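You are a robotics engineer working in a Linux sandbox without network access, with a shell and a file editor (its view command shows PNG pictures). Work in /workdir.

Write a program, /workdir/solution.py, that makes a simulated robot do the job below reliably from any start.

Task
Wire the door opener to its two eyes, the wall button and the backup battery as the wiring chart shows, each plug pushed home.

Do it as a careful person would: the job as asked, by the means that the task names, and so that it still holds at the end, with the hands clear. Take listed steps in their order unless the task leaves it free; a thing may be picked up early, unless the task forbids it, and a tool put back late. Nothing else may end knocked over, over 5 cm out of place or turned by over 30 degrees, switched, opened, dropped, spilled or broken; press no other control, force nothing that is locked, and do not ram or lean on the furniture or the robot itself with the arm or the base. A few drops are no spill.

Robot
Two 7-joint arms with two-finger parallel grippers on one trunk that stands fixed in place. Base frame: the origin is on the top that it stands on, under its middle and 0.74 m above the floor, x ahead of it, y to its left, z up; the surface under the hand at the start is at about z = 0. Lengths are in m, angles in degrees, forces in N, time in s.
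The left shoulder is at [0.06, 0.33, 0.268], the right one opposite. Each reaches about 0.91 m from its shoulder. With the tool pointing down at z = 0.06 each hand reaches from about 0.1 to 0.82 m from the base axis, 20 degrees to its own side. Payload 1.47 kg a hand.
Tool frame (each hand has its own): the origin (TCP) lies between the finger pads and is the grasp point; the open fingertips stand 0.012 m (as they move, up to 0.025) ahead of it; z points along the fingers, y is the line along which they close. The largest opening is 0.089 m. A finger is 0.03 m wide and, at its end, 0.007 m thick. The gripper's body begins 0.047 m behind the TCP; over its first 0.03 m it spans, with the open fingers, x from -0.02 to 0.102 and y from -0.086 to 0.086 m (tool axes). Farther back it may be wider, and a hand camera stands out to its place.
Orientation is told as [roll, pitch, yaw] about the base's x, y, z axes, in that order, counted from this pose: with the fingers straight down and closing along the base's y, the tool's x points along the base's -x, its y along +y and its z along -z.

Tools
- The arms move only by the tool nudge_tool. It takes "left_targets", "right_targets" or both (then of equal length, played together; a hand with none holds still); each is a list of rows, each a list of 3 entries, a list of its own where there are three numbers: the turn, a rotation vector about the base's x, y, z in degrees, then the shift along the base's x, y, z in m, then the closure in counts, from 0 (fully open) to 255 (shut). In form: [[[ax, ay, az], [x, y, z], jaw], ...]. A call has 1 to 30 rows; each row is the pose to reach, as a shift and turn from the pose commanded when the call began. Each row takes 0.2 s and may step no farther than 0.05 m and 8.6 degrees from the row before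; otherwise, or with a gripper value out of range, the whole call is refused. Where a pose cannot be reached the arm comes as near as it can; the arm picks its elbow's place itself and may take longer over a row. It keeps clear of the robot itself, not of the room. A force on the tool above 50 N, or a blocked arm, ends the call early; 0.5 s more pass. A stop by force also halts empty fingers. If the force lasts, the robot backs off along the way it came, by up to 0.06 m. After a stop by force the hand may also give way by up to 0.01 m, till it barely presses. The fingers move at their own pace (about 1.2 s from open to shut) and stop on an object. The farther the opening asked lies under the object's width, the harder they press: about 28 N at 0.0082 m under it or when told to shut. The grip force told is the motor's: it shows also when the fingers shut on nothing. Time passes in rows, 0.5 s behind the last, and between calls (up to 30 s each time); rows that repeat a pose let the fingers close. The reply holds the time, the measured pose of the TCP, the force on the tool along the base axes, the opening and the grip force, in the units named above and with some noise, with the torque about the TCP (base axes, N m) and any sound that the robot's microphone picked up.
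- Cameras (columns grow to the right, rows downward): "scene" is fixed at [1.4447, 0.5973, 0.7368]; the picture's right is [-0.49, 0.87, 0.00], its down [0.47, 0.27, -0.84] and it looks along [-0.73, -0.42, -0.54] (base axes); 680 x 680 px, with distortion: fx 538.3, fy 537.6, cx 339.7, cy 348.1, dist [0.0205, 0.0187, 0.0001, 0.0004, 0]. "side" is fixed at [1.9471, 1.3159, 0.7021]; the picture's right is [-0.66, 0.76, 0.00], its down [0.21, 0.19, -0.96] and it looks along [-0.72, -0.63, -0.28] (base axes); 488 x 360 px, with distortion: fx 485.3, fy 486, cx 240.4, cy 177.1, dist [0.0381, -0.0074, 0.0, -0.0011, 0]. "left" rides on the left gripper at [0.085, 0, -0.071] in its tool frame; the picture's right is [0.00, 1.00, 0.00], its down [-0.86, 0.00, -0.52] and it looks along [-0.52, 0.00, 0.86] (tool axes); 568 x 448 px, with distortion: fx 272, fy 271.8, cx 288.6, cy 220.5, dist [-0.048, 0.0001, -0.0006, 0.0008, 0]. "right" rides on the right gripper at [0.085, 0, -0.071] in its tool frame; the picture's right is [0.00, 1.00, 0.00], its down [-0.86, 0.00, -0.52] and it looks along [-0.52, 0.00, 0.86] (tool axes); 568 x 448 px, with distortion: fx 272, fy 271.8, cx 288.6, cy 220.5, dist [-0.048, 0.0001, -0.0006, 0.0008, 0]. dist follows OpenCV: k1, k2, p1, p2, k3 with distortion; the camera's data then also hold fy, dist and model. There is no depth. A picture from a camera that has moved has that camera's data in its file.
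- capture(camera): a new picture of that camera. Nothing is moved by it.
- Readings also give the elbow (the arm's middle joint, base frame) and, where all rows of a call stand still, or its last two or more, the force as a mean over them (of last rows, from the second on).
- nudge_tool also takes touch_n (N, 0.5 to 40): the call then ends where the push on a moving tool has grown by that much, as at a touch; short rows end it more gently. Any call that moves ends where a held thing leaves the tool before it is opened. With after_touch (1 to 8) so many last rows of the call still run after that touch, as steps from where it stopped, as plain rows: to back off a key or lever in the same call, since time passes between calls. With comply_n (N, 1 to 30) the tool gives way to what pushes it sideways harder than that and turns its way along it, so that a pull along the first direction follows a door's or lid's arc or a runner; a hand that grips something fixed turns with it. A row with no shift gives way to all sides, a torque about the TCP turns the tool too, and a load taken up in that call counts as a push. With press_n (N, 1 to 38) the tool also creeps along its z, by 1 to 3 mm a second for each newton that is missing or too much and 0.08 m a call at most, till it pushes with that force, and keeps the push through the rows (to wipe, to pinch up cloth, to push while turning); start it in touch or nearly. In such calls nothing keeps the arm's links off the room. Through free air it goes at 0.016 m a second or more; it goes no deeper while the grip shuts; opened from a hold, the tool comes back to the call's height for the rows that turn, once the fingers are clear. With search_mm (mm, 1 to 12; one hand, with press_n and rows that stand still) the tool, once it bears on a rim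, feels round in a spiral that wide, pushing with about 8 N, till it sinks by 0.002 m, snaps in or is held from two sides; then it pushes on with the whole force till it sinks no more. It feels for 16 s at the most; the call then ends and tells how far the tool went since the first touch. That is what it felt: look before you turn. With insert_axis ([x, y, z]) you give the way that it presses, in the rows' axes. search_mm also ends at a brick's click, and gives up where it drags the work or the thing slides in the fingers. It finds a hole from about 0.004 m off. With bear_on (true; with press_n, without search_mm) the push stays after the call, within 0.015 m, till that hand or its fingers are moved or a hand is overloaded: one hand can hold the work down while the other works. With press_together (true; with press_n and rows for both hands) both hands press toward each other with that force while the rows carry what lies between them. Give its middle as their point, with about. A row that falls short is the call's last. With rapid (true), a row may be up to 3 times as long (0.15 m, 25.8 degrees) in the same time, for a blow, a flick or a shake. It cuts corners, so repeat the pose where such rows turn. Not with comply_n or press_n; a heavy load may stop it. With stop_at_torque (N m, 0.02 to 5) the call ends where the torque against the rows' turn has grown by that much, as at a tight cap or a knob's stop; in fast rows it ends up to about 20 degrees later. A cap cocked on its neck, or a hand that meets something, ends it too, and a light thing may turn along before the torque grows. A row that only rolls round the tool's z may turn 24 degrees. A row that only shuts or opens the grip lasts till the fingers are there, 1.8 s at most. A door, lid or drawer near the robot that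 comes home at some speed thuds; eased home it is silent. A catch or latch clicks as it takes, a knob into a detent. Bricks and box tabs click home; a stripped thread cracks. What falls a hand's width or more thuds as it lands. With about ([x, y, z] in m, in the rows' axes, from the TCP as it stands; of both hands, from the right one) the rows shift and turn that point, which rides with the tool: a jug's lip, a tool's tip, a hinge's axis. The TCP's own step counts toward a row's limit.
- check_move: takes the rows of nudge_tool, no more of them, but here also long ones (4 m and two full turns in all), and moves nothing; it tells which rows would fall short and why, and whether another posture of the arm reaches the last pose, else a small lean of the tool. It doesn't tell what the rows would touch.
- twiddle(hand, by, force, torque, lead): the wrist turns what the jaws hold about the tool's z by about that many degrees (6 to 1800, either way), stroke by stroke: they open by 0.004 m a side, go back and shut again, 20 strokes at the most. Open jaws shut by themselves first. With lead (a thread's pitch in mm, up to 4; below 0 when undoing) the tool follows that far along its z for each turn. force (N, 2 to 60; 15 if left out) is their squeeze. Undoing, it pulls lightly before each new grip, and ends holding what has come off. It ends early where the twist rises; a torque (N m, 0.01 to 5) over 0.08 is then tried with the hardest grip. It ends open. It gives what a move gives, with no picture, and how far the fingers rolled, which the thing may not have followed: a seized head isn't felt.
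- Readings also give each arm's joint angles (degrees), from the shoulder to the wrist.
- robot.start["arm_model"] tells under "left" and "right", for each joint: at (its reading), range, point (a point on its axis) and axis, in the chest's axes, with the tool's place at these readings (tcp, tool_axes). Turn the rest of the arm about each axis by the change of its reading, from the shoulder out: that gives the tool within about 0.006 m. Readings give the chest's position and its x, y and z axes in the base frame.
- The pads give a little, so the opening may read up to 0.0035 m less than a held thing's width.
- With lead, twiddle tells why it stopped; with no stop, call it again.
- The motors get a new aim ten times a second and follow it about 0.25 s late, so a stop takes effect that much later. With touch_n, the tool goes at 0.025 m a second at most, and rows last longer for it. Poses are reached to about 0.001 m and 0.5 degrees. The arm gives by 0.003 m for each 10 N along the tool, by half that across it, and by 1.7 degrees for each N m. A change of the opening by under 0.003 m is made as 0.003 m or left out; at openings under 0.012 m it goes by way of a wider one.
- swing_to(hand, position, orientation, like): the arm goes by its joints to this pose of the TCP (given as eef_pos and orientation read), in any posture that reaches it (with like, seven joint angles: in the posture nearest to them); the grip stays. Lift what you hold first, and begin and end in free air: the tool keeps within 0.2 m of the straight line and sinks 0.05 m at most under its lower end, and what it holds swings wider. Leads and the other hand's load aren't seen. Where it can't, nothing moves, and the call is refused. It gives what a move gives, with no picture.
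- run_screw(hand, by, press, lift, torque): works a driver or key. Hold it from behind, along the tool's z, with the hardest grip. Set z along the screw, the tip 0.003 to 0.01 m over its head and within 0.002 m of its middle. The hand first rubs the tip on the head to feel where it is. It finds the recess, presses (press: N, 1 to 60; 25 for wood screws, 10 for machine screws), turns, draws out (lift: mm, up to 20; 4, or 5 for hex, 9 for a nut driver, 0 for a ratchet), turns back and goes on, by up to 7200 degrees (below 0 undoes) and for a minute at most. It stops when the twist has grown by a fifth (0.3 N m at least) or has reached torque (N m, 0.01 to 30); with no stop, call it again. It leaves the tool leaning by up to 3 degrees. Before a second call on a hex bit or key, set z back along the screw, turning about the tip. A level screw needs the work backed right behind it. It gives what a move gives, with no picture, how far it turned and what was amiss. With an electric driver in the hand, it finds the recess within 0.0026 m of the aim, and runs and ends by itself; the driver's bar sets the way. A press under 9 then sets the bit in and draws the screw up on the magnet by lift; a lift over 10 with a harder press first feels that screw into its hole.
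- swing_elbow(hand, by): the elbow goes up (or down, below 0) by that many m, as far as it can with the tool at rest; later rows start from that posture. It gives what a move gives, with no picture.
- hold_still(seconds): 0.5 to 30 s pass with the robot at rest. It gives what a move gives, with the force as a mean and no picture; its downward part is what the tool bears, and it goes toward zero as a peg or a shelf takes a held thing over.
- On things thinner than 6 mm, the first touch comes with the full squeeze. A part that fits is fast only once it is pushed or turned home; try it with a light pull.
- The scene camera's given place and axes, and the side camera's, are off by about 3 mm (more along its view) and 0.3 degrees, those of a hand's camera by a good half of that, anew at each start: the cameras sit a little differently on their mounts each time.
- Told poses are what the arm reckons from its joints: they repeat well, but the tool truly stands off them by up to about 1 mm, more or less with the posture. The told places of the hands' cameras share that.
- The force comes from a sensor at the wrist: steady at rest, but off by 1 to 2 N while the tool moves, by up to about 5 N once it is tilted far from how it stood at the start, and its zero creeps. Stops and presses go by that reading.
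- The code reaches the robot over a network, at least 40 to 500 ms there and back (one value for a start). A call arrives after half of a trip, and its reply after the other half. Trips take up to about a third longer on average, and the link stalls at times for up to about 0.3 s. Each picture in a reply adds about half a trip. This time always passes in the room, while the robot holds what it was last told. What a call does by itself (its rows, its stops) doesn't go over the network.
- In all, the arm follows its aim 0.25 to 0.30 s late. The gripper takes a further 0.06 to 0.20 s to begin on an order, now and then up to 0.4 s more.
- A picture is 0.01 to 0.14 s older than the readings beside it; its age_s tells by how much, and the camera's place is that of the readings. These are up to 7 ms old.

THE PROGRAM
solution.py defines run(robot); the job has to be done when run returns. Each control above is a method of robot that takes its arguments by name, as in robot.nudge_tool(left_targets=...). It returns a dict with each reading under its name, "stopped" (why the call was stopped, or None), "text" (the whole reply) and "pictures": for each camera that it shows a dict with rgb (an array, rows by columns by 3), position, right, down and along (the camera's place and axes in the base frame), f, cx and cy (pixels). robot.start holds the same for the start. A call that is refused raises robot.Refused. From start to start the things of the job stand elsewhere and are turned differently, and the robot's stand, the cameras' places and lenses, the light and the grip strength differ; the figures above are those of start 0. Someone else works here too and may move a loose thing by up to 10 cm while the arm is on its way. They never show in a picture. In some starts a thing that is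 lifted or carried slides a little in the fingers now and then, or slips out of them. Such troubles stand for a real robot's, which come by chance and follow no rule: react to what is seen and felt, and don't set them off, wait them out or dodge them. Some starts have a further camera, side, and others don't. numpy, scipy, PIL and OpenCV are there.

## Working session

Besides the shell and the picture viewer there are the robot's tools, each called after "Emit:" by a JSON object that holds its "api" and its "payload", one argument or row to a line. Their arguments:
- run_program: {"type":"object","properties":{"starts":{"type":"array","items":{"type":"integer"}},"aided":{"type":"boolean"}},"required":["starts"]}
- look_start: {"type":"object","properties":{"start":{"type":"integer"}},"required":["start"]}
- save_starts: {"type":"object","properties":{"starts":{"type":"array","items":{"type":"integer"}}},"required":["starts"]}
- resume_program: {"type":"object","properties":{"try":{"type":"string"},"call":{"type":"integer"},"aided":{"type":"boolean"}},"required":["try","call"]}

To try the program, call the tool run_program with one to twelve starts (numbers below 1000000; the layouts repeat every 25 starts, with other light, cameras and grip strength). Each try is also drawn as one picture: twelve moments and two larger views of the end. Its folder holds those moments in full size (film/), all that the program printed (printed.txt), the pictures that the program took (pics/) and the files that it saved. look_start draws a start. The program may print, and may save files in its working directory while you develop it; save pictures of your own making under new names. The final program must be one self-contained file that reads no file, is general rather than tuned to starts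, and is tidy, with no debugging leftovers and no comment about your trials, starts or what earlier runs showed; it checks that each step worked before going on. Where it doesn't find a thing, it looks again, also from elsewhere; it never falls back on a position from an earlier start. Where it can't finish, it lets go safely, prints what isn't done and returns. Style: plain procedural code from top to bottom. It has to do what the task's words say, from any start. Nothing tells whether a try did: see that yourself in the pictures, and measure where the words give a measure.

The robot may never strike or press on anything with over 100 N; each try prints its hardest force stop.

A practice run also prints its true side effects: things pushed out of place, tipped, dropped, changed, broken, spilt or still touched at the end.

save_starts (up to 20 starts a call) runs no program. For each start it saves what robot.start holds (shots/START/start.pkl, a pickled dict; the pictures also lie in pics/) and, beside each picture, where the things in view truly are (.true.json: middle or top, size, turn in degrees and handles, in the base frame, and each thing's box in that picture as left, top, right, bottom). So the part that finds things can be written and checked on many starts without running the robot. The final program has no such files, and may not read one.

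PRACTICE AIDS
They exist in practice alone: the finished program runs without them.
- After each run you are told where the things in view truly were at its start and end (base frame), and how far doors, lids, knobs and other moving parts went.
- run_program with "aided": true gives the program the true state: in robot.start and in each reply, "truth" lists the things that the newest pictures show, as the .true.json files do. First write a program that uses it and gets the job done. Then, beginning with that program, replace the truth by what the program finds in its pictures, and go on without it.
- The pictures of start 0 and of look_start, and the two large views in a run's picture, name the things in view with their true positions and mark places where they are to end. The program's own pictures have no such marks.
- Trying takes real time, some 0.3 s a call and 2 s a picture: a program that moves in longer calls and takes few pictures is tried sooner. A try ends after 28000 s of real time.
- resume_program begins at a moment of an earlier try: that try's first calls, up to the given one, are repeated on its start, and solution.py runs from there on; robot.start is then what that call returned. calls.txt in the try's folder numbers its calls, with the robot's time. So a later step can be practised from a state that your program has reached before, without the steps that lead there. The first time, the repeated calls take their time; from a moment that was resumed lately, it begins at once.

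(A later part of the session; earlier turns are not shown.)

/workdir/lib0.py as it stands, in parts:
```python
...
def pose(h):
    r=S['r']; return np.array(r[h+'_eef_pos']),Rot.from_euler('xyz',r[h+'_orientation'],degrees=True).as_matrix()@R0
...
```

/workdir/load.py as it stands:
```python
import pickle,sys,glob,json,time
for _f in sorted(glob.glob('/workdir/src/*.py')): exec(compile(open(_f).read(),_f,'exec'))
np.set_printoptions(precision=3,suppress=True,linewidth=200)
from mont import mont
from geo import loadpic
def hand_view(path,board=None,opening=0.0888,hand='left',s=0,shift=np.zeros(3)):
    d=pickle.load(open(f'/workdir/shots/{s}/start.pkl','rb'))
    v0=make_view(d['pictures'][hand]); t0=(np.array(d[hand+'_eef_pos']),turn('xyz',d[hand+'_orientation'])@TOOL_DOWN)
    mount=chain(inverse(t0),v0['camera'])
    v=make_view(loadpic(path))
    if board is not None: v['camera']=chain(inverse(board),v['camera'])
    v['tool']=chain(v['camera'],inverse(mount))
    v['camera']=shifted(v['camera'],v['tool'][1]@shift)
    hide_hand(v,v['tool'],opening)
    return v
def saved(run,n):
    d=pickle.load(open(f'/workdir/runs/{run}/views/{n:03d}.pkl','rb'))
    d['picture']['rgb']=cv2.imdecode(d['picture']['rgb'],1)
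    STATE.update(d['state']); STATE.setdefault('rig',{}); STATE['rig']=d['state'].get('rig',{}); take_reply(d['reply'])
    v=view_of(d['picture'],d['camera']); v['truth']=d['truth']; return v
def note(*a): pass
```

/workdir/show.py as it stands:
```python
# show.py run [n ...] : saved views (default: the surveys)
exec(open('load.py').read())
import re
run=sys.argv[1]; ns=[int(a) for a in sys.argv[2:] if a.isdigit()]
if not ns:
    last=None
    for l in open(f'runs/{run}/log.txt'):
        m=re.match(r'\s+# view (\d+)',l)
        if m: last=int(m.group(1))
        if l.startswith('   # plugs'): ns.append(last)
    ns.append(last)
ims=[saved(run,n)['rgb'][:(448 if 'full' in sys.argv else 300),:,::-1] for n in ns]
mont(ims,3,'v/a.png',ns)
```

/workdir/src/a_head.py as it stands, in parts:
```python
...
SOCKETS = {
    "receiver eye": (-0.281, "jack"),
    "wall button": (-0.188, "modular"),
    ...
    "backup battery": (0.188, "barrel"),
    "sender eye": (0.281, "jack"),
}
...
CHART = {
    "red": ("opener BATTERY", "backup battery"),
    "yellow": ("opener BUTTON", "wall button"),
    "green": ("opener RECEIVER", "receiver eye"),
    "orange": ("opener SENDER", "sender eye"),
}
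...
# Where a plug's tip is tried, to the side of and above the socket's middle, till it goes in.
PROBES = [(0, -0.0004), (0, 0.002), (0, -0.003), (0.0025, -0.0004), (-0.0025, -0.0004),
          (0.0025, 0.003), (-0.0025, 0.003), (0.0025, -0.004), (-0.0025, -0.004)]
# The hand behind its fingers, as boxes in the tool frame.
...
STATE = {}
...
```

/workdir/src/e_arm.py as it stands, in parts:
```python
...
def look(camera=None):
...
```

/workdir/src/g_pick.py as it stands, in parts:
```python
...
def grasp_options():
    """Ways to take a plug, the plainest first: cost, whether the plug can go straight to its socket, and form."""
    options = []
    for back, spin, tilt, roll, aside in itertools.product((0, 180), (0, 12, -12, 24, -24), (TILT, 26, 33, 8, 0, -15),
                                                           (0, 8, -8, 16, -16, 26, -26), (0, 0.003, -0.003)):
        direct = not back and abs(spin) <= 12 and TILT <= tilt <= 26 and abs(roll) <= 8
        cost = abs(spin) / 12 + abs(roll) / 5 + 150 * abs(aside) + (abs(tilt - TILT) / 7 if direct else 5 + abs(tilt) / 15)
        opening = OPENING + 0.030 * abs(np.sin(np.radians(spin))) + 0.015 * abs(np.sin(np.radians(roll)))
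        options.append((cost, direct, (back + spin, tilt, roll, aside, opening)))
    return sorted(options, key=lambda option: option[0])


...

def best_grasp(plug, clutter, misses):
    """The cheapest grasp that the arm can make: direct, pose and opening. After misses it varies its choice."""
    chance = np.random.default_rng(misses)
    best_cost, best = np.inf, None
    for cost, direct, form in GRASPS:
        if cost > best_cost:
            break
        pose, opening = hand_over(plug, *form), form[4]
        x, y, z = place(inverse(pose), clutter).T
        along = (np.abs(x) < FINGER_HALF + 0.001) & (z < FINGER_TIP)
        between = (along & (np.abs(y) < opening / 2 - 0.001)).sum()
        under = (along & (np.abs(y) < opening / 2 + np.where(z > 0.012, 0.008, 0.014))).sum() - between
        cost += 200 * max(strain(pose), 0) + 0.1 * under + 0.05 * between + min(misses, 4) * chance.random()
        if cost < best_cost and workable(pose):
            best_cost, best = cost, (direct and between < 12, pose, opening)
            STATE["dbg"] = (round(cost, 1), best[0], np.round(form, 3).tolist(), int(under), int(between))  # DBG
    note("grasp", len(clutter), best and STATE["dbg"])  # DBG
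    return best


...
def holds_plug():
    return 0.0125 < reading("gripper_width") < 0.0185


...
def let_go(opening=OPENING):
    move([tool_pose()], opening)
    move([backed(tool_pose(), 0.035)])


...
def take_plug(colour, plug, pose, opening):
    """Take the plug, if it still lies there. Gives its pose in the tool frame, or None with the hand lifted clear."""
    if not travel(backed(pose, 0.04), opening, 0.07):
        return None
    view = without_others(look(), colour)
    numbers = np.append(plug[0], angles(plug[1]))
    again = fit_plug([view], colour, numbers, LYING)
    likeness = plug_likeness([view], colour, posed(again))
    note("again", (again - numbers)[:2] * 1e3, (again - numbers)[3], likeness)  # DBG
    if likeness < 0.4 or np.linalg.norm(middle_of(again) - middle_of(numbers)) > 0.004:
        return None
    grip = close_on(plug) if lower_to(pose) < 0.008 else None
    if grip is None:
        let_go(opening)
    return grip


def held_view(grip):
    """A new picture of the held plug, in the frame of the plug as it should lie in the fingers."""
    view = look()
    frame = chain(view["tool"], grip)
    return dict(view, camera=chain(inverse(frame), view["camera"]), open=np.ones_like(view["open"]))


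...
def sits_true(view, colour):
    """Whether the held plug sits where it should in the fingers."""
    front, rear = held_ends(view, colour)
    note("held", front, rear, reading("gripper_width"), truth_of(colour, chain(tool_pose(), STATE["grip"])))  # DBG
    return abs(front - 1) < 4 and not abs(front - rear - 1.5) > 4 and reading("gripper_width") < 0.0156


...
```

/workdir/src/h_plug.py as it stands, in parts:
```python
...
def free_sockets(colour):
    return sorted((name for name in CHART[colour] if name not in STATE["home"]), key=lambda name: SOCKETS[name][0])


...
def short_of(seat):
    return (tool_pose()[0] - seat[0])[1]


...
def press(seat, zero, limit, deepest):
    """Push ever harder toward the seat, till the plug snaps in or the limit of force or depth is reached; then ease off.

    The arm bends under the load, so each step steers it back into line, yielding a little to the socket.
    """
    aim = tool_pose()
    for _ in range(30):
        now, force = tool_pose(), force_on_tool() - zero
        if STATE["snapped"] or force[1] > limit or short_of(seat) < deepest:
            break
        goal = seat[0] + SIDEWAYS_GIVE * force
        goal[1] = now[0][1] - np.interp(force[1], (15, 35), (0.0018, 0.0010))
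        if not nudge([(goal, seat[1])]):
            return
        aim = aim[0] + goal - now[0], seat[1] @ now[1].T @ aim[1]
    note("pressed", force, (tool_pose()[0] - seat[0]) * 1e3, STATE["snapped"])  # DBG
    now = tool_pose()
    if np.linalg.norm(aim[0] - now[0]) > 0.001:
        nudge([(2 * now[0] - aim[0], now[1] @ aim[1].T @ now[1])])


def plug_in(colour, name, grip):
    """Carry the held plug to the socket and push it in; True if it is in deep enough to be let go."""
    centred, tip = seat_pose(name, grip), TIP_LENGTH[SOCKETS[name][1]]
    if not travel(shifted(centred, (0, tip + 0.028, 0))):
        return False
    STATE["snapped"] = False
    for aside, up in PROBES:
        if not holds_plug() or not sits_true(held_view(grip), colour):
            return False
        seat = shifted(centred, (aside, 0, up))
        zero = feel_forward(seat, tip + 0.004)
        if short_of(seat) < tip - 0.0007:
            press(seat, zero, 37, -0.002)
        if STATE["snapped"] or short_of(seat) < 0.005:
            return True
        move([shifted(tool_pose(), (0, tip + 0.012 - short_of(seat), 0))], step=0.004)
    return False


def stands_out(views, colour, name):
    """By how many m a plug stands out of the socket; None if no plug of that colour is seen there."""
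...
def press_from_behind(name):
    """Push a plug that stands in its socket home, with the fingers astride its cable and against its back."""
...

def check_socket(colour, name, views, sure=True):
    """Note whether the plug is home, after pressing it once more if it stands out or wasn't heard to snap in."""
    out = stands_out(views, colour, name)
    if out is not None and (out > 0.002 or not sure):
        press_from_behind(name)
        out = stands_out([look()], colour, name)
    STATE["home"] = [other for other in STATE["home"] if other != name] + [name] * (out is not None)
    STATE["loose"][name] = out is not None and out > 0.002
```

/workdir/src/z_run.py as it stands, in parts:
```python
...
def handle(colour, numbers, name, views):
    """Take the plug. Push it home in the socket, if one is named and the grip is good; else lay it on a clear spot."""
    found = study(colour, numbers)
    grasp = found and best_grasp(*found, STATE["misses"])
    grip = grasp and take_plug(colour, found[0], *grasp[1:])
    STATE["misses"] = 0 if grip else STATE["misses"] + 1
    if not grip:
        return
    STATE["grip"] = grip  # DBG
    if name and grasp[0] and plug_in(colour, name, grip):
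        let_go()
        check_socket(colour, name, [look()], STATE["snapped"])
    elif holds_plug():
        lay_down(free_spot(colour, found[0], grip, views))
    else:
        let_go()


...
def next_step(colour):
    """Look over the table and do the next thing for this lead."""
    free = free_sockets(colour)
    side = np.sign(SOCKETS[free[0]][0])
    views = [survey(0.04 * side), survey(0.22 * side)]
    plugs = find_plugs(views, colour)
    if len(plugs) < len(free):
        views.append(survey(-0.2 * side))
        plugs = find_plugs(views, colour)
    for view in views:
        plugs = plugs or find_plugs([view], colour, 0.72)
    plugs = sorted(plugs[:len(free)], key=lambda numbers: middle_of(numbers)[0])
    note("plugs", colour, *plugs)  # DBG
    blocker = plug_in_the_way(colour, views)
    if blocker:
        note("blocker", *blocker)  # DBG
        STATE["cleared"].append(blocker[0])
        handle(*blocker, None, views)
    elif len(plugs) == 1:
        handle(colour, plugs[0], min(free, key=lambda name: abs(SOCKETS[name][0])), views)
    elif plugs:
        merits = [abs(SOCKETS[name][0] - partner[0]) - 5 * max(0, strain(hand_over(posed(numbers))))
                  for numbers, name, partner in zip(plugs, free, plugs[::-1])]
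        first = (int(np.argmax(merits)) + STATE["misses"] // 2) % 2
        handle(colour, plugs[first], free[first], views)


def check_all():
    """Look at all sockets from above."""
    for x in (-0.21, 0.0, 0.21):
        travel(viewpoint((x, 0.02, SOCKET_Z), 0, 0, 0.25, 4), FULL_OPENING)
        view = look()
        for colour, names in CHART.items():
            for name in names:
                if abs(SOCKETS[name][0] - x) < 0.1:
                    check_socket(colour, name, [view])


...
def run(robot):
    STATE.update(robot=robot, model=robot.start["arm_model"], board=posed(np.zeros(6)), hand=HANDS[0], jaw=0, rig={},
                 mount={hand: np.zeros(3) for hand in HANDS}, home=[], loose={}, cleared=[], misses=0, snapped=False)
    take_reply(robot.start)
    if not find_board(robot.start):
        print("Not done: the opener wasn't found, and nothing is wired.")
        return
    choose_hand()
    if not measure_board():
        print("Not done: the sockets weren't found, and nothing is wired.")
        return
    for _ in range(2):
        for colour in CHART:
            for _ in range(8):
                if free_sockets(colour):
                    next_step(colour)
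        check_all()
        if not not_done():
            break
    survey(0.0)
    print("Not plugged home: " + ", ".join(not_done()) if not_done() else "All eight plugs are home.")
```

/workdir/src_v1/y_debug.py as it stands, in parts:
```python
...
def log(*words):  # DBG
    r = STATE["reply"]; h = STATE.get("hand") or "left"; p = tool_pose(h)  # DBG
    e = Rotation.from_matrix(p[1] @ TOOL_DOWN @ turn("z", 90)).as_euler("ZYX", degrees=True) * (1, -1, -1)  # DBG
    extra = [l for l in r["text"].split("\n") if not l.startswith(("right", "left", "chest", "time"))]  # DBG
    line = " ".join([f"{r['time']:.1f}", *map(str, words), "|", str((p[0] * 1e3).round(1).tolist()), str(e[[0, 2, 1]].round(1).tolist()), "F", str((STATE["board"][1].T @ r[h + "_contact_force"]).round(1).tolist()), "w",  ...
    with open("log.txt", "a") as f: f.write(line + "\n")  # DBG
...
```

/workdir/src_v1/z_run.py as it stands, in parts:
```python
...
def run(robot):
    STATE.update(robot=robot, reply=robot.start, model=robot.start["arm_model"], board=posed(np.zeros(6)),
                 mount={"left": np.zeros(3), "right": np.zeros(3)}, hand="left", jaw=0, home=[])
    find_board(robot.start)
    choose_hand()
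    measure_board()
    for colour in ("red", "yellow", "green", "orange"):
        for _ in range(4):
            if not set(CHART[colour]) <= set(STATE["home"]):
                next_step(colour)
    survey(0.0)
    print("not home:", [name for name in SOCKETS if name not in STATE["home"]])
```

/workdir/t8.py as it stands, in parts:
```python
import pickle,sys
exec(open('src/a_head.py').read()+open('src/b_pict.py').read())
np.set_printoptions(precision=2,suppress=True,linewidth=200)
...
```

```bash
cd /workdir && python show.py 014_start5 25 29 30 35 36 31 73 74 75 80 81 82; ./lg 014_start5 | sed -n '112,135p' | cut -c1-200; ./lg 014_start6 | awk '/^439\./{f=1} /^46[0-9]\./{f=0} f' | cut -c1-130
```

```text
177.7  {n: 1} | [37.1, 114.4, 37.6] [-44.1, 19.0, -25.8] F [-0.3, 0.5, 0.0] w 0.0439
179.3  {n: 1} | [37.4, 114.6, 38.0] [-44.1, 18.8, -25.8] F [0.4, 0.6, 1.3] w 0.0
180.9  {n: 1} | [36.8, 115.2, 37.4] [-44.1, 18.8, -25.8] F [-0.4, 0.4, 0.1] w 0.0439
181.9  {n: 1} | [54.7, 112.9, 66.3] [-44.1, 18.8, -25.7] F [-0.6, 0.5, -0.8] w 0.0439
185.8  {n: 15} | [40.2, 124.6, 285.9] [-0.1, -7.7, -0.2] F [-0.0, 0.6, 0.6] w 0.0247
188.3  {n: 5} | [180.9, 128.3, 281.6] [0.4, -7.2, 8.0] F [0.2, 0.2, 0.3] w 0.0247
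   # plugs red [0.0134, 0.1012, 0.0075, -24.7585, 0.0, 0.0]
192.6  {n: 8} | [-13.6, 157.2, 125.7] [-20.0, -0.2, 0.1] F [-0.1, 0.5, -0.1] w 0.03
194.5  {n: 3} | [72.3, 125.6, 125.0] [-19.9, -0.2, -0.2] F [0.2, 0.2, 0.4] w 0.03
196.6  {n: 4} | [30.8, 142.6, 94.6] [-20.3, 16.1, 0.2] F [0.3, 0.5, 0.4] w 0.03
   # study red [0.0144, 0.1028, 0.0075, -24.042, 0.0, 0.0] [0.0143, 0.1028, 0.0077, -24.5394, 0.4996, -0.7536] True
   # grasp 2158 ((14.9), False, [-24.0, 19.0, -26.0, 0.003, 0.044], 4, 11)
200.0  {n: 8} | [57.2, 111.4, 71.9] [-48.2, 18.9, -26.4] F [-0.4, 0.5, -0.5] w 0.0439
   # again [0.5963, -0.195] 0.4712 0.93530107
202.4  {n: 1, 'touch_n': 4} | [42.2, 112.8, 47.9] [-48.2, 18.9, -26.3] F [-0.4, 0.3, 0.0] w 0.0439
205.1  {n: 8, 'touch_n': 3} | [35.9, 115.3, 36.5] [-47.6, 19.0, -25.8] F [-0.4, 0.5, 0.7] w 0.0439 stopped in row 8 : touch
   # touch -1.1549
206.2  {n: 1} | [36.7, 116.1, 37.4] [-47.7, 19.0, -25.9] F [-0.2, 0.4, 0.0] w 0.0439
208.0  {n: 1} | [36.7, 115.7, 37.6] [-47.7, 19.0, -25.9] F [0.2, 0.4, 0.5] w 0.0
209.8  {n: 1} | [36.7, 115.6, 37.5] [-47.7, 19.0, -25.9] F [-0.2, 0.4, -0.1] w 0.0439
210.8  {n: 1} | [54.8, 112.1, 66.5] [-47.6, 19.0, -25.8] F [-0.4, 0.5, 0.0] w 0.0439
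214.8  {n: 15} | [40.2, 124.5, 286.4] [-0.1, -7.7, -0.0] F [-0.4, 0.1, 0.3] w 0.0252
217.1  {n: 5} | [180.7, 128.6, 281.3] [-0.2, -7.5, 7.8] F [0.6, -0.2, 0.6] w 0.0252
   # plugs red [0.0129, 0.1015, 0.0075, -24.4865, 0.0, 0.0]
439.5  {n: 1} | [272.0, 32.3, 72.1] [0.5, 19.2, 19.8] F [-8.1, 13.3, -0.1] w 0.0152 stops so far: 1
440.4  {n: 1} | [272.1, 31.9, 72.2] [0.0, 18.8, 20.2] F [-9.7, 15.0, 0.5] w 0.0152 stops so far: 1
441.3  {n: 1} | [271.7, 31.6, 71.8] [0.2, 19.0, 20.0] F [-6.3, 15.5, -1.5] w 0.0152 stops so far: 1
442.1  {n: 1} | [271.9, 31.5, 71.9] [0.0, 18.9, 19.9] F [-9.3, 18.0, -0.2] w 0.0152 stops so far: 1
443.0  {n: 1} | [271.8, 31.4, 71.9] [-0.1, 18.8, 20.0] F [-7.9, 18.9, -0.6] w 0.0152 stops so far: 1
443.9  {n: 1} | [271.9, 31.4, 72.0] [-0.0, 18.7, 19.8] F [-11.6, 20.8, -0.4] w 0.0152 stops so far: 1
444.8  {n: 1} | [271.8, 31.4, 71.8] [0.1, 19.0, 20.1] F [-7.4, 22.0, -1.9] w 0.0152 stops so far: 1
445.7  {n: 1} | [271.9, 31.4, 71.8] [0.1, 19.0, 20.0] F [-10.2, 23.2, -0.7] w 0.0152 stops so far: 1
446.6  {n: 1} | [271.8, 31.3, 71.8] [0.1, 19.0, 20.0] F [-5.9, 24.4, -2.6] w 0.0152 stops so far: 1
447.5  {n: 1} | [271.9, 31.3, 71.8] [0.1, 18.9, 20.0] F [-10.7, 26.8, -1.4] w 0.0152 stops so far: 1
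448.4  {n: 1} | [271.9, 31.3, 71.8] [0.1, 18.9, 20.0] F [-10.2, 27.7, -1.2] w 0.0152 stops so far: 1
449.2  {n: 1} | [271.9, 31.2, 71.8] [0.1, 18.8, 20.0] F [-9.8, 28.8, -1.4] w 0.0152 stops so far: 1
450.1  {n: 1} | [271.9, 31.2, 71.8] [-0.0, 18.8, 20.1] F [-9.1, 29.8, -1.5] w 0.0152 stops so far: 1
451.0  {n: 1} | [271.9, 31.2, 71.8] [-0.0, 18.8, 20.1] F [-7.9, 31.0, -2.7] w 0.0152 stops so far: 1
451.9  {n: 1} | [272.1, 31.2, 71.8] [-0.1, 18.8, 19.7] F [-10.6, 32.2, -2.3] w 0.0152 stops so far: 1
452.8  {n: 1} | [272.0, 31.1, 71.6] [-0.1, 19.0, 20.1] F [-7.7, 32.0, -2.8] w 0.0152 stops so far: 1
453.7  {n: 1} | [271.9, 31.1, 71.6] [-0.0, 19.0, 20.1] F [-7.2, 33.2, -2.7] w 0.0152 stops so far: 1
454.6  {n: 1} | [272.2, 30.8, 71.8] [0.3, 18.8, 19.8] F [-11.8, 35.5, -1.6] w 0.0152 stops so far: 1
456.0  {n: 1} | [272.1, 30.6, 71.6] [0.0, 18.9, 20.1] F [-2.1, 1.3, 0.3] w 0.0152 stops so far: 2 stopped in row 1 : the arm was b
457.9  {n: 6} | [271.9, 51.8, 71.6] [0.1, 18.9, 20.2] F [-0.8, 0.6, 0.6] w 0.0152 stops so far: 2
   # held 0.2585 1.2563 0.0152 ('true-told', [-0.0, -0.8, 0.8], -180.0, 84)
459.0  {n: 1} | [273.8, 49.2, 67.1] [0.0, 18.9, 20.2] F [-0.9, 0.8, 0.3] w 0.0152 stops so far: 2
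459.9  {n: 1} | [273.4, 45.2, 67.9] [0.1, 18.8, 20.2] F [-0.7, 0.8, 0.3] w 0.0152 stops so far: 2
```

View /workdir/v/a.png

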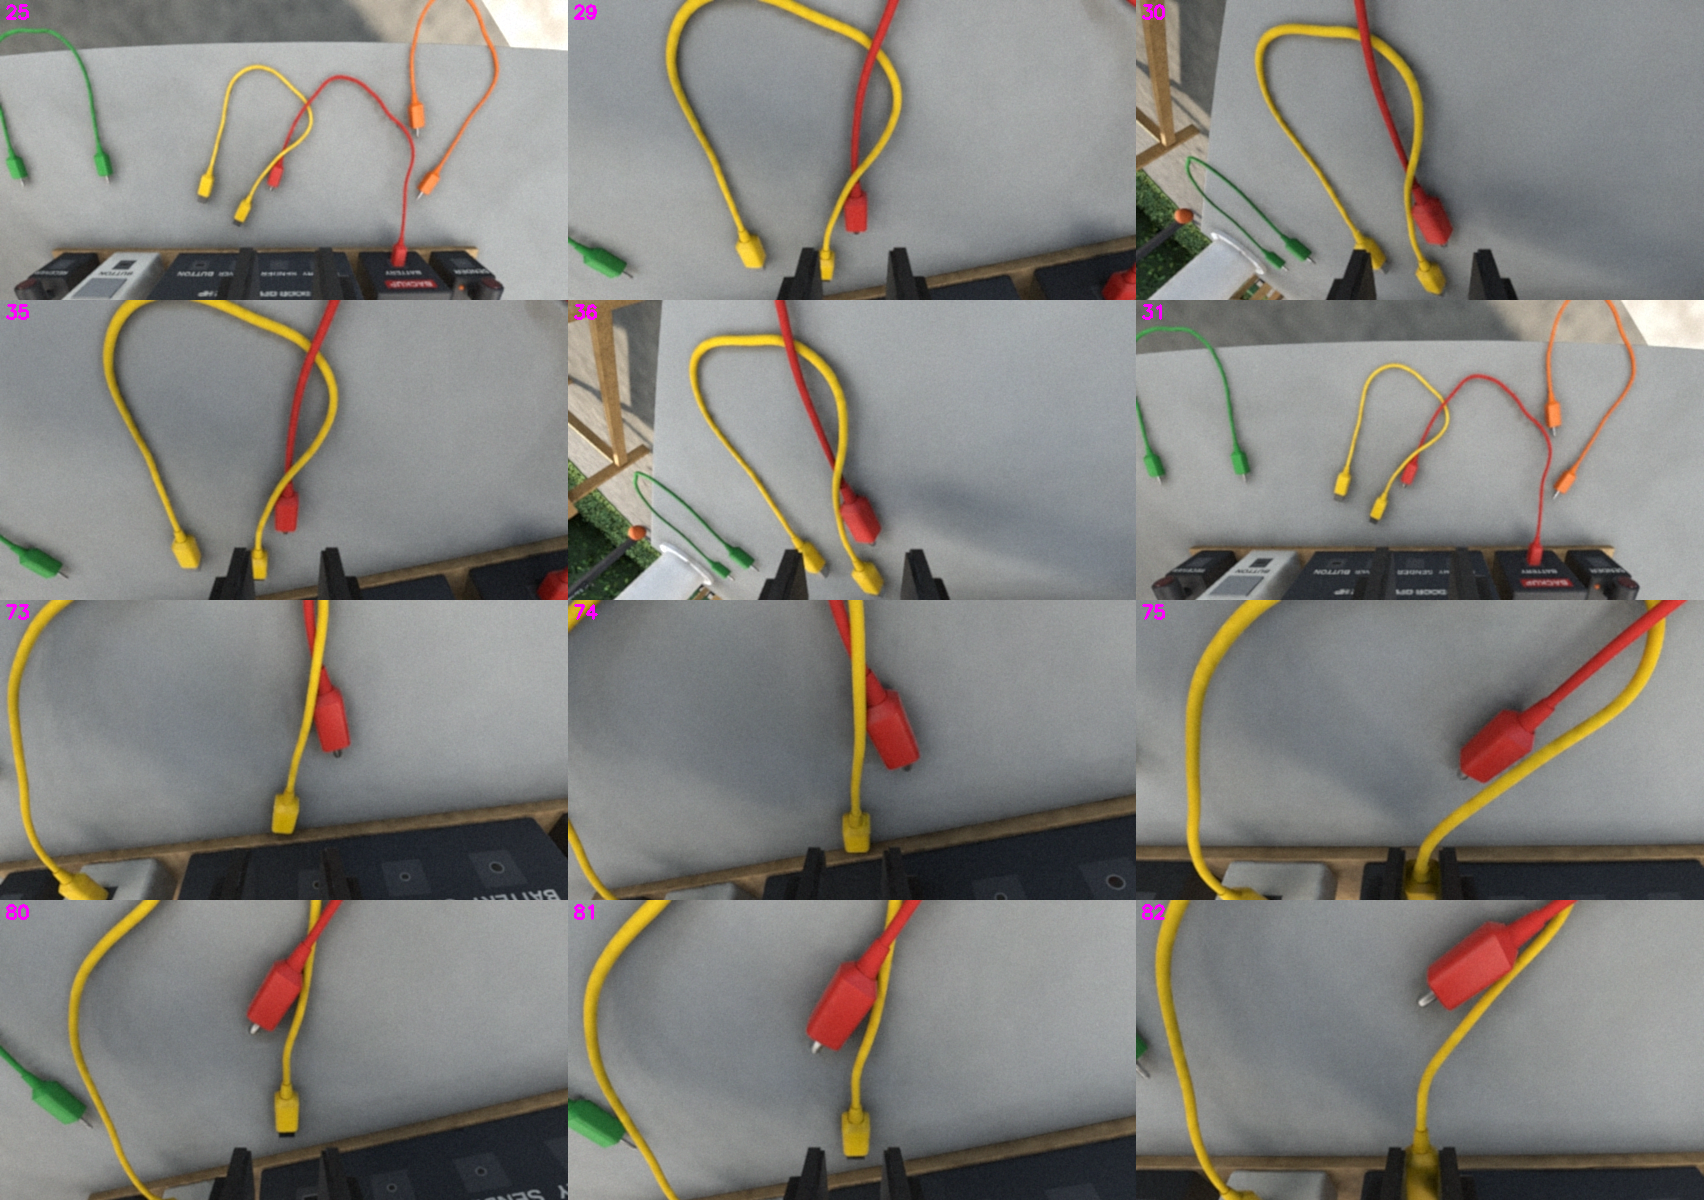

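```bash
cd /workdir && cat > pf.py <<'EOF'
# per insertion: socket x, depth at first touch, peak force while > 6 mm short, peak force overall, end offset
import sys,re,glob,ast
for pat in sys.argv[1:]:
  for d in sorted(glob.glob(f'runs/{pat}*')):
    L=open(d+'/log.txt').read().split('\n'); out=[]
    for i,l in enumerate(L):
        if l.startswith('   # bears'):
            b=ast.literal_eval(l[11:]); m=re.search(r'\| (\[[^]]*\])',L[i-1]); p0=ast.literal_eval(m.group(1)); y0=p0[1]-b[1]
            f6=fm=0; res='-'
            for k in L[i+1:]:
                if k.startswith('   # pressed'):
                    res='S' if k.endswith('True') else 'x'
                    if res=='S': break
                    continue
                if k.startswith('   #'): break
                p=ast.literal_eval(re.search(r'\| (\[[^]]*\])',k).group(1)); f=ast.literal_eval(re.search(r'F (\[[^]]*\])',k).group(1))
                if p[1]-y0>6.5: f6=max(f6,f[1])
                fm=max(fm,f[1])
            out.append(f'{p0[0]:.0f}:{b[1]:.1f}/{f6:.0f}/{fm:.0f}{res}')
    print(d[5:],' '.join(out))
EOF
python pf.py 013 014; python - <<'EOF'
import json,glob
t=json.load(open(glob.glob('/workdir/shots/0/pics/*scene.true.json')[0]))
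print(str(t)[:600])
EOF
cat src/c_board.py
```

```text
013_start13 188:7.6/7/20S 81:7.0/6/20S -187:5.3/0/14S -80:5.2/0/10S -27:9.6/7/21S -280:9.0/7/21S 28:8.5/4/12S 281:7.6/3/14S
014_start1 188:4.4/0/9S 81:5.0/0/10S -188:4.5/0/11S -80:10.5/7/18S -27:4.7/0/10S -280:5.0/0/10S 27:5.1/0/12S 273:8.3/2/9S
014_start3 188:6.4/3/20S 81:6.3/0/12S -188:10.0/5/13S -81:5.8/0/13S -27:9.5/7/17S -280:9.3/6/20S 27:5.0/0/10S 273:10.9/8/20S
014_start4 188:5.6/0/15S 81:6.7/9/21S -188:11.0/4/9S -81:5.5/0/9S -81:-1.4/0/43x -27:9.6/9/22S -280:11.2/9/22S -280:-0.3/0/44x 27:9.7/9/22S 273:11.5/6/9S
014_start5 189:8.3/8/19S -187:8.3/5/18S -80:9.1/8/18S -27:7.1/5/17S -280:8.8/7/22S 27:9.9/9/22S 273:11.4/8/18S 81:8.3/12/18S
014_start6 188:4.2/0/10S 81:5.9/0/12S -188:10.2/7/21S -81:10.1/4/12S -27:9.3/6/17S -280:4.7/0/12S 27:7.0/4/15S 274:11.8/35/35- 273:10.7/13/36- 274:11.2/34/34- 276:11.0/37/37- 273:11.3/10/22S
014_start7 189:7.6/5/17S 82:7.7/6/12S -187:7.8/7/15S -80:6.4/4/14S -26:9.9/10/22S -281:14.2/0/0- -282:14.1/0/0- -281:14.3/0/0- -279:5.1/0/10S 28:10.2/10/21S 274:5.6/0/9S
{'time_s': 0.0, 'things': [{'name': 'orange lead', 'centre': [0.799, 0.341, 0.003], 'corners': [[0.797, 0.234, 0.007], [0.901, 0.311, 0.007], [0.822, 0.406, 0.002], [0.731, 0.343, 0.002]], 'top_z': 0.007, 'box': [341, 460, 424, 520]}, {'name': 'orange plug', 'centre': [0.916, 0.291, 0.008], 'size': [0.015, 0.015, 0.054], 'yaw': -144.0, 'tilt': 90, 'foot_top_z': [0.0, 0.015], 'box': [318, 514, 350, 527]}, {'name': 'orange plug', 'centre': [0.811, 0.213, 0.008], 'size': [0.015, 0.015, 0.054], 'yaw': -144.0, 'tilt': 90, 'foot_top_z': [0.0, 0.015], 'box': [312, 459, 341, 471]}, {'name': 'red lead'


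# ---------------------------------------------------------------- finding the board

def spot_board(views):
    """The board's rough pose in the views' frame, and how well it fits (0 to 1)."""
    cell, low = 0.004, np.array([-0.5, -1.3])
    xs, ys = low[0] + cell * np.arange(525), low[1] + cell * np.arange(650)

    def patch(shade, x0, x1, y0, y1, height):
        total, seen = 0.0, 1e-6
        for view in views:
            pixels = project(view, grid(xs, ys, [height])[:, :, 0])
            visible = sample(view["open"], pixels)
            image = view["cork"] if shade == "cork" else np.log(view["grey"] + 20)
            total, seen = total + visible * sample(image, pixels), seen + visible
        points = grid(np.linspace(x0, x1, 5), np.linspace(y0, y1, 3)).reshape(-1, 2)
        return np.stack([total / seen, np.ones_like(total)], -1) * np.minimum(seen, 2)[..., None], points

    def level(layer, points, places, yaw):
        cells = np.rint((places[:, None] + points @ turn("z", yaw)[:2, :2].T - low) / cell).astype(int)
        total, seen = layer[cells[..., 0], cells[..., 1]].mean(1).T
        return total / (seen + 1e-6), seen

    def best_of(places, yaws):
        scores = np.zeros((len(yaws), len(places)))
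        for (row, yaw), pair in itertools.product(enumerate(yaws), pairs):
            (more, seen_more), (less, seen_less) = (level(*side, places, yaw) for side in pair)
            scores[row] += np.tanh(1.5 * (more - less)) * np.sqrt(np.minimum(seen_more, seen_less) / 2) / len(pairs)
        row, column = np.unravel_index(scores.argmax(), scores.shape)
        return places[column], yaws[row], scores.max()

    pairs = [(patch(shade, *more), patch(shade, *less)) for shade, more, less in LANDMARKS]
    middle, yaw, fit = best_of(grid(np.arange(0.0, 1.1, 0.02), np.arange(-0.8, 0.8, 0.02)).reshape(-1, 2),
                               np.arange(-180, 180, 8.0))
    near = np.arange(-0.03, 0.031, 0.002)
    middle, yaw, fit = best_of(middle + grid(near, near).reshape(-1, 2), yaw + np.arange(-10, 10.1, 0.5))
    return posed([*middle, 0, yaw, 0, 0]), fit


FACE_CELL = 0.00025


def socket_pattern(name, half_width, half_height):
    """A socket as it looks on its front: a plate, a bright rim and a dark hole."""
    width, height = HOLE[SOCKETS[name][1]]
    x, z = np.abs(grid(*(FACE_CELL * np.arange(-n, n + 1) for n in (half_width, half_height)))).transpose(2, 0, 1)
    outside = np.hypot(x, z) - width / 2 if width == height else np.maximum(x - width / 2, z - height / 2)
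    pattern = np.where(np.maximum(x, z) < 0.0125, 0.0, 1.2 if name == "wall button" else -0.3)
    pattern = np.where(outside < 0, -0.6, np.where(outside < 0.0009, 1.2, pattern))
    return ndimage.gaussian_filter(pattern, (1.8, 2.4)).astype(np.float32)


def socket_match(view, name, reach, half_width=0.016, half_height=0.016):
    """How like the socket the front looks at shifts (x, z) within reach; None where it is hidden."""
    cells = [int(round(size / FACE_CELL)) for size in (reach, half_width, half_height)]
    xs, zs = (FACE_CELL * np.arange(-cells[0] - n, cells[0] + n + 1) for n in cells[1:])
    pixels = project(view, socket_point(name) + grid(xs, [0], zs)[:, 0])
    sight = unit(view["camera"][0] - socket_point(name))
    core = pixels[cells[0]:-cells[0], cells[0]:-cells[0]]
    if sample(view["open"], core).mean() < 0.97 or sight[1] < 0.33 or abs(sight[0]) > 0.6:
        return None
    front = np.log(sample(view["grey"], pixels) + 12).astype(np.float32)
    return cv2.matchTemplate(front, socket_pattern(name, *cells[1:]), cv2.TM_CCOEFF_NORMED)


def match_at(view, name, match, points):
    """The match's value for the socket standing at each of the points."""
    eye = view["camera"][0]
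    on_front = eye + (points - eye) * (eye[1] / (eye[1] - points[..., 1:2])) - socket_point(name)
    return sample(match, on_front[..., [2, 0]] / FACE_CELL + len(match) // 2)


def fit_sockets(views, reach, step):
    """The board's pose in the views' frame, to a step of so many m, and how well each socket fits."""
    matches = [(view, name, socket_match(view, name, 1.6 * reach)) for view in views for name in SOCKETS]
    matches = [entry for entry in matches if entry[2] is not None]
    span = np.arange(-reach, reach + step / 2, step)
    shifts = grid(span, span, span)
    scores = []
    for view, name, match in matches:
        points = socket_point(name) + shifts * (1, 1, 0)
        points[..., 1] += shifts[..., 2] * SOCKETS[name][0] / 0.3
        scores.append(match_at(view, name, match, points).ravel())
    if not scores:
        return posed(np.zeros(6)), []
    best = np.sum(scores, 0).argmax()
    x, y, swing = shifts.reshape(-1, 3)[best]
    return posed([x, y, 0, np.degrees(swing / 0.3), 0, 0]), [score[best] for score in scores]
```

```bash
cd /workdir && python - <<'EOF'
def sub(p,a,b,n=1):
    p='/workdir/src/'+p; s=open(p).read(); assert a in s,(p,a); open(p,'w').write(s.replace(a,b))
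sub('a_head.py','(-0.281, "jack")','(-0.280, "jack")')
sub('a_head.py','(0.281, "jack")','(0.280, "jack")')
sub('a_head.py','''PROBES = [(0, -0.0004), (0, 0.002), (0, -0.003), (0.0025, -0.0004), (-0.0025, -0.0004),
          (0.0025, 0.003), (-0.0025, 0.003), (0.0025, -0.004), (-0.0025, -0.004)]''',
'''PROBES = [(0, -0.0002), (0.002, 0), (-0.002, 0), (0, 0.002), (0, -0.0024),
          (0.0025, 0.0025), (-0.0025, 0.0025), (0.0025, -0.003), (-0.0025, -0.003)]''')
sub('g_pick.py','(0, 8, -8, 16, -16, 26, -26)','(0, 8, -8, 15, -15)')
sub('g_pick.py','''def best_grasp(plug, clutter, misses):
    """The cheapest grasp that the arm can make: direct, pose and opening. After misses it varies its choice."""
    chance = np.random.default_rng(misses)
''','''def like_a_miss(pose):
    """How much the pose is like those in which the fingers missed a plug."""
    return sum(np.exp(-Rotation.from_matrix(pose[1] @ other[1].T).magnitude() / 0.35)
               for other in STATE["missed"] if np.linalg.norm(pose[0] - other[0]) < 0.03)


def best_grasp(plug, clutter):
    """The cheapest grasp that the arm can make: whether it is direct, its pose and its opening."""
''')
sub('g_pick.py','0.1 * under + 0.05 * between + min(misses, 4) * chance.random()','0.55 * np.sqrt(under) + 0.3 * np.sqrt(between) + 4 * like_a_miss(pose)')
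sub('g_pick.py','''    if grip is None:
        let_go(opening)
''','''    if grip is None:
        STATE["missed"].append(pose)
        let_go(opening)
''')
sub('z_run.py','best_grasp(*found, STATE["misses"])','best_grasp(*found)')
sub('z_run.py','cleared=[], misses=0,','cleared=[], missed=[], misses=0,')
sub('z_run.py','''    for _ in range(2):
        for colour in CHART:
            for _ in range(8):
                if free_sockets(colour):
''','''    for _ in range(4):
        for colour in CHART:
            STATE["misses"] = 0
            for _ in range(8):
                if free_sockets(colour) and STATE["misses"] < 4:
''')
sub('z_run.py','''        handle(colour, plugs[first], free[first], views)
''','''        handle(colour, plugs[first], free[first], views)
    else:
        STATE["misses"] += 2
''')
sub('z_run.py','[look()], STATE["snapped"])','[look()], 0.0045 if STATE["snapped"] else -np.inf)')
sub('z_run.py','check_socket(colour, name, [view])','check_socket(colour, name, [view], 0.002)')
sub('h_plug.py','''def check_socket(colour, name, views, sure=True):
    """Note whether the plug is home, after pressing it once more if it stands out or wasn't heard to snap in."""
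    out = stands_out(views, colour, name)
    if out is not None and (out > 0.002 or not sure):
        press_from_behind(name)
        out = stands_out([look()], colour, name)
    STATE["home"] = [other for other in STATE["home"] if other != name] + [name] * (out is not None)
    STATE["loose"][name] = out is not None and out > 0.002
''','''def check_socket(colour, name, views, leeway):
    """Note whether the plug is home, after pressing it once more if it is seen to stand out by over the leeway."""
    out, loose = stands_out(views, colour, name), False
    if out is not None and out > leeway:
        press_from_behind(name)
        out = stands_out([look()], colour, name)
        loose = out is not None and out > 0.003 and not STATE["snapped"]
    STATE["home"] = [other for other in STATE["home"] if other != name] + [name] * (out is not None)
    STATE["loose"][name] = loose
''')
sub('h_plug.py','''force[1] > limit or short_of(seat) < deepest:''','''force[1] > (20 if short_of(seat) > 0.0065 else limit) or short_of(seat) < deepest:''')
sub('h_plug.py','''    STATE["snapped"] = False
    for aside, up in PROBES:
        if not holds_plug() or not sits_true(held_view(grip), colour):
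''','''    STATE["snapped"], pushes = False, 0
    for aside, up in PROBES:
        if pushes == 2 or not holds_plug() or not sits_true(held_view(grip), colour):
''')
sub('h_plug.py','''            press(seat, zero, 37, -0.002)
        if STATE["snapped"] or short_of(seat) < 0.005:''','''            press(seat, zero, 33, -0.002)
            pushes += 1
        if STATE["snapped"] or short_of(seat) < 0.004:''')
EOF
./build.sh
```

```text
1209 solution.py
```

Emit:
{"api": "run_program", "payload": {
  "starts": [8,9,10,11,12,14,15,16],
  "aided": true
}}

```text
start 8: the program ran to its end; ended at 407 s after 330 calls; force stops 0; side effects: none; picture: runs/015_start8/film.png
truly, at the start (base frame, m): orange lead middle [0.785, 0.407, 0.003]; orange plug middle [0.884, 0.33, 0.008], turned -157.0 degrees; orange plug middle [0.769, 0.28, 0.008], turned -158.0 degrees; red lead middle [0.702, 0.353, 0.003]; red plug middle [0.729, 0.229, 0.008], turned 163.0 degrees; red plug middle [0.607, 0.273, 0.008], turned 161.0 degrees; yellow lead middle [0.516, 0.369, 0.003]; yellow plug middle [0.531, 0.243, 0.008], turned 156.0 degrees; yellow plug middle [0.412, 0.296, 0.008], turned 156.0 degrees; green lead middle [0.277, 0.358, 0.003]; green plug middle [0.349, 0.252, 0.008], turned -177.0 degrees; green plug middle [0.219, 0.244, 0.008], turned -177.0 degrees
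truly, at the end (base frame, m): orange lead middle [0.72, 0.259, 0.032]; orange plug middle [0.846, 0.167, 0.05], turned -180.0 degrees; orange plug middle [0.593, 0.167, 0.05], turned 180.0 degrees; red lead middle [0.701, 0.274, 0.024]; red plug middle [0.754, 0.17, 0.05], turned 180.0 degrees; red plug middle [0.647, 0.17, 0.05], turned -180.0 degrees; yellow lead middle [0.432, 0.274, 0.023]; yellow plug middle [0.485, 0.168, 0.05], turned 180.0 degrees; yellow plug middle [0.377, 0.169, 0.05], turned -180.0 degrees; green lead middle [0.412, 0.259, 0.032]; green plug middle [0.539, 0.168, 0.05], turned -180.0 degrees; green plug middle [0.286, 0.167, 0.05], turned 180.0 degrees
All eight plugs are home.

start 9: the program ran to its end; ended at 404 s after 333 calls; force stops 0; side effects: none; picture: runs/015_start9/film.png
truly, at the start (base frame, m): orange lead middle [0.825, 0.358, 0.003]; orange plug middle [0.903, 0.257, 0.008], turned -173.0 degrees; orange plug middle [0.774, 0.241, 0.008], turned -173.0 degrees; red lead middle [0.656, 0.327, 0.003]; red plug middle [0.721, 0.22, 0.008], turned 180.0 degrees; red plug middle [0.591, 0.22, 0.008], turned -180.0 degrees; yellow lead middle [0.476, 0.327, 0.003]; yellow plug middle [0.541, 0.218, 0.008], turned 180.0 degrees; yellow plug middle [0.411, 0.218, 0.008], turned -180.0 degrees; green lead middle [0.255, 0.377, 0.003]; green plug middle [0.354, 0.297, 0.008], turned -160.0 degrees; green plug middle [0.232, 0.252, 0.008], turned -160.0 degrees
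truly, at the end (base frame, m): orange lead middle [0.72, 0.259, 0.033]; orange plug middle [0.846, 0.167, 0.05], turned -180.0 degrees; orange plug middle [0.593, 0.167, 0.05], turned 180.0 degrees; red lead middle [0.701, 0.274, 0.024]; red plug middle [0.754, 0.17, 0.05], turned 180.0 degrees; red plug middle [0.647, 0.171, 0.05], turned -180.0 degrees; yellow lead middle [0.431, 0.273, 0.024]; yellow plug middle [0.485, 0.168, 0.05], turned 180.0 degrees; yellow plug middle [0.377, 0.168, 0.05], turned -180.0 degrees; green lead middle [0.412, 0.259, 0.033]; green plug middle [0.539, 0.168, 0.05], turned -180.0 degrees; green plug middle [0.286, 0.168, 0.05], turned 180.0 degrees
All eight plugs are home.

start 10: the program ran to its end; ended at 400 s after 335 calls; force stops 0; side effects: none; picture: runs/015_start10/film.png
truly, at the start (base frame, m): orange lead middle [0.823, 0.337, 0.003]; orange plug middle [0.917, 0.25, 0.008], turned -164.0 degrees; orange plug middle [0.792, 0.213, 0.008], turned -164.0 degrees; red lead middle [0.482, 0.37, 0.003]; red plug middle [0.59, 0.304, 0.008], turned -153.0 degrees; red plug middle [0.474, 0.245, 0.008], turned -153.0 degrees; yellow lead middle [0.389, 0.327, 0.004]; yellow plug middle [0.505, 0.276, 0.008], turned -144.0 degrees; yellow plug middle [0.4, 0.199, 0.008], turned -143.0 degrees; green lead middle [0.252, 0.334, 0.004]; green plug middle [0.371, 0.284, 0.008], turned -142.0 degrees; green plug middle [0.265, 0.208, 0.008], turned -144.0 degrees
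truly, at the end (base frame, m): orange lead middle [0.72, 0.259, 0.032]; orange plug middle [0.846, 0.167, 0.05], turned 180.0 degrees; orange plug middle [0.593, 0.168, 0.05], turned 179.0 degrees; red lead middle [0.7, 0.274, 0.023]; red plug middle [0.754, 0.17, 0.05], turned 180.0 degrees; red plug middle [0.647, 0.17, 0.049], turned -180.0 degrees; yellow lead middle [0.432, 0.273, 0.024]; yellow plug middle [0.485, 0.168, 0.05], turned 180.0 degrees; yellow plug middle [0.378, 0.168, 0.05], turned -180.0 degrees; green lead middle [0.413, 0.259, 0.033]; green plug middle [0.539, 0.168, 0.05], turned -180.0 degrees; green plug middle [0.286, 0.167, 0.05], turned 180.0 degrees
All eight plugs are home.

start 11: the program ran to its end; ended at 374 s after 339 calls; force stops 0; side effects: none; picture: runs/015_start11/film.png
truly, at the start (base frame, m): orange lead middle [0.707, 0.394, 0.004]; orange plug middle [0.782, 0.292, 0.008], turned -174.0 degrees; orange plug middle [0.653, 0.278, 0.008], turned -174.0 degrees; red lead middle [0.678, 0.336, 0.003]; red plug middle [0.735, 0.224, 0.008], turned 176.0 degrees; red plug middle [0.605, 0.234, 0.008], turned 176.0 degrees; yellow lead middle [0.458, 0.35, 0.003]; yellow plug middle [0.535, 0.249, 0.008], turned -173.0 degrees; yellow plug middle [0.406, 0.234, 0.008], turned -173.0 degrees; green lead middle [0.238, 0.353, 0.003]; green plug middle [0.346, 0.287, 0.008], turned -152.0 degrees; green plug middle [0.231, 0.226, 0.008], turned -152.0 degrees
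truly, at the end (base frame, m): orange lead middle [0.72, 0.259, 0.032]; orange plug middle [0.846, 0.167, 0.05], turned -180.0 degrees; orange plug middle [0.593, 0.167, 0.05], turned 180.0 degrees; red lead middle [0.701, 0.274, 0.023]; red plug middle [0.754, 0.17, 0.049], turned 180.0 degrees; red plug middle [0.647, 0.17, 0.05], turned -180.0 degrees; yellow lead middle [0.432, 0.273, 0.024]; yellow plug middle [0.485, 0.168, 0.05], turned 180.0 degrees; yellow plug middle [0.377, 0.168, 0.05], turned -180.0 degrees; green lead middle [0.413, 0.259, 0.033]; green plug middle [0.539, 0.167, 0.05], turned -180.0 degrees; green plug middle [0.286, 0.169, 0.05], turned 180.0 degrees
All eight plugs are home.

start 12: the program ran to its end; ended at 386 s after 317 calls; force stops 0; side effects: none; picture: runs/015_start12/film.png
truly, at the start (base frame, m): orange lead middle [0.862, 0.356, 0.003]; orange plug middle [0.917, 0.241, 0.008], turned 175.0 degrees; orange plug middle [0.788, 0.252, 0.008], turned 175.0 degrees; red lead middle [0.557, 0.363, 0.004]; red plug middle [0.632, 0.263, 0.008], turned -174.0 degrees; red plug middle [0.503, 0.249, 0.008], turned -174.0 degrees; yellow lead middle [0.484, 0.332, 0.003]; yellow plug middle [0.56, 0.23, 0.008], turned -174.0 degrees; yellow plug middle [0.431, 0.216, 0.008], turned -174.0 degrees; green lead middle [0.252, 0.375, 0.003]; green plug middle [0.334, 0.277, 0.008], turned -171.0 degrees; green plug middle [0.205, 0.256, 0.008], turned -171.0 degrees
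truly, at the end (base frame, m): orange lead middle [0.719, 0.26, 0.032]; orange plug middle [0.846, 0.167, 0.05], turned -179.0 degrees; orange plug middle [0.593, 0.167, 0.05], turned 180.0 degrees; red lead middle [0.699, 0.274, 0.024]; red plug middle [0.754, 0.17, 0.05], turned -180.0 degrees; red plug middle [0.647, 0.17, 0.05], turned -180.0 degrees; yellow lead middle [0.432, 0.274, 0.024]; yellow plug middle [0.485, 0.168, 0.05], turned 180.0 degrees; yellow plug middle [0.377, 0.169, 0.05], turned -180.0 degrees; green lead middle [0.412, 0.26, 0.033]; green plug middle [0.538, 0.169, 0.05], turned -179.0 degrees; green plug middle [0.286, 0.167, 0.05], turned -180.0 degrees
All eight plugs are home.

start 14: the program ran to its end; ended at 362 s after 325 calls; force stops 0; side effects: none; picture: runs/015_start14/film.png
truly, at the start (base frame, m): orange lead middle [0.844, 0.349, 0.003]; orange plug middle [0.917, 0.244, 0.008], turned -176.0 degrees; orange plug middle [0.787, 0.235, 0.008], turned -176.0 degrees; red lead middle [0.617, 0.378, 0.003]; red plug middle [0.709, 0.292, 0.008], turned -164.0 degrees; red plug middle [0.585, 0.256, 0.008], turned -164.0 degrees; yellow lead middle [0.476, 0.327, 0.003]; yellow plug middle [0.541, 0.218, 0.008], turned 180.0 degrees; yellow plug middle [0.411, 0.218, 0.008], turned -180.0 degrees; green lead middle [0.287, 0.331, 0.003]; green plug middle [0.353, 0.222, 0.008], turned -180.0 degrees; green plug middle [0.223, 0.221, 0.008], turned -180.0 degrees
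truly, at the end (base frame, m): orange lead middle [0.72, 0.26, 0.032]; orange plug middle [0.846, 0.167, 0.05], turned -180.0 degrees; orange plug middle [0.593, 0.169, 0.05], turned 179.0 degrees; red lead middle [0.701, 0.274, 0.023]; red plug middle [0.754, 0.17, 0.05], turned 180.0 degrees; red plug middle [0.647, 0.171, 0.049], turned -180.0 degrees; yellow lead middle [0.432, 0.273, 0.024]; yellow plug middle [0.485, 0.168, 0.05], turned 180.0 degrees; yellow plug middle [0.378, 0.168, 0.05], turned -180.0 degrees; green lead middle [0.413, 0.259, 0.032]; green plug middle [0.539, 0.167, 0.05], turned -180.0 degrees; green plug middle [0.286, 0.168, 0.05], turned 180.0 degrees
All eight plugs are home.

start 15: the program ran to its end; ended at 321 s after 303 calls; force stops 0; side effects: none; picture: runs/015_start15/film.png
truly, at the start (base frame, m): orange lead middle [0.829, 0.377, 0.003]; orange plug middle [0.921, 0.288, 0.008], turned -165.0 degrees; orange plug middle [0.796, 0.253, 0.008], turned -165.0 degrees; red lead middle [0.662, 0.339, 0.003]; red plug middle [0.72, 0.227, 0.008], turned 176.0 degrees; red plug middle [0.59, 0.236, 0.008], turned 176.0 degrees; yellow lead middle [0.476, 0.327, 0.003]; yellow plug middle [0.541, 0.218, 0.008], turned 180.0 degrees; yellow plug middle [0.411, 0.218, 0.008], turned -180.0 degrees; green lead middle [0.232, 0.385, 0.003]; green plug middle [0.342, 0.321, 0.008], turned -151.0 degrees; green plug middle [0.229, 0.258, 0.008], turned -151.0 degrees
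truly, at the end (base frame, m): orange lead middle [0.72, 0.259, 0.032]; orange plug middle [0.846, 0.167, 0.05], turned 180.0 degrees; orange plug middle [0.593, 0.168, 0.05], turned 179.0 degrees; red lead middle [0.701, 0.274, 0.024]; red plug middle [0.754, 0.17, 0.05], turned 180.0 degrees; red plug middle [0.647, 0.17, 0.05], turned -180.0 degrees; yellow lead middle [0.432, 0.273, 0.024]; yellow plug middle [0.485, 0.168, 0.05], turned 180.0 degrees; yellow plug middle [0.378, 0.168, 0.05], turned 180.0 degrees; green lead middle [0.413, 0.26, 0.032]; green plug middle [0.539, 0.168, 0.05], turned -180.0 degrees; green plug middle [0.286, 0.168, 0.05], turned 180.0 degrees
All eight plugs are home.

start 16: the program ran to its end; ended at 476 s after 321 calls; force stops 0; side effects: none; picture: runs/015_start16/film.png
truly, at the start (base frame, m): orange lead middle [0.803, 0.337, 0.003]; orange plug middle [0.92, 0.286, 0.008], turned -145.0 degrees; orange plug middle [0.814, 0.21, 0.008], turned -145.0 degrees; red lead middle [0.653, 0.358, 0.003]; red plug middle [0.729, 0.258, 0.008], turned -174.0 degrees; red plug middle [0.6, 0.244, 0.008], turned -174.0 degrees; yellow lead middle [0.476, 0.327, 0.003]; yellow plug middle [0.541, 0.218, 0.008], turned 180.0 degrees; yellow plug middle [0.411, 0.218, 0.008], turned -180.0 degrees; green lead middle [0.293, 0.35, 0.003]; green plug middle [0.327, 0.228, 0.008], turned 165.0 degrees; green plug middle [0.202, 0.261, 0.008], turned 165.0 degrees
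truly, at the end (base frame, m): orange lead middle [0.72, 0.261, 0.032]; orange plug middle [0.846, 0.169, 0.05], turned -180.0 degrees; orange plug middle [0.593, 0.169, 0.05], turned 180.0 degrees; red lead middle [0.701, 0.274, 0.024]; red plug middle [0.754, 0.17, 0.05], turned 180.0 degrees; red plug middle [0.647, 0.17, 0.05], turned -180.0 degrees; yellow lead middle [0.431, 0.273, 0.024]; yellow plug middle [0.485, 0.168, 0.05], turned 180.0 degrees; yellow plug middle [0.377, 0.168, 0.05], turned -180.0 degrees; green lead middle [0.412, 0.26, 0.032]; green plug middle [0.538, 0.168, 0.05], turned -179.0 degrees; green plug middle [0.286, 0.169, 0.05], turned -180.0 degrees
All eight plugs are home.
```

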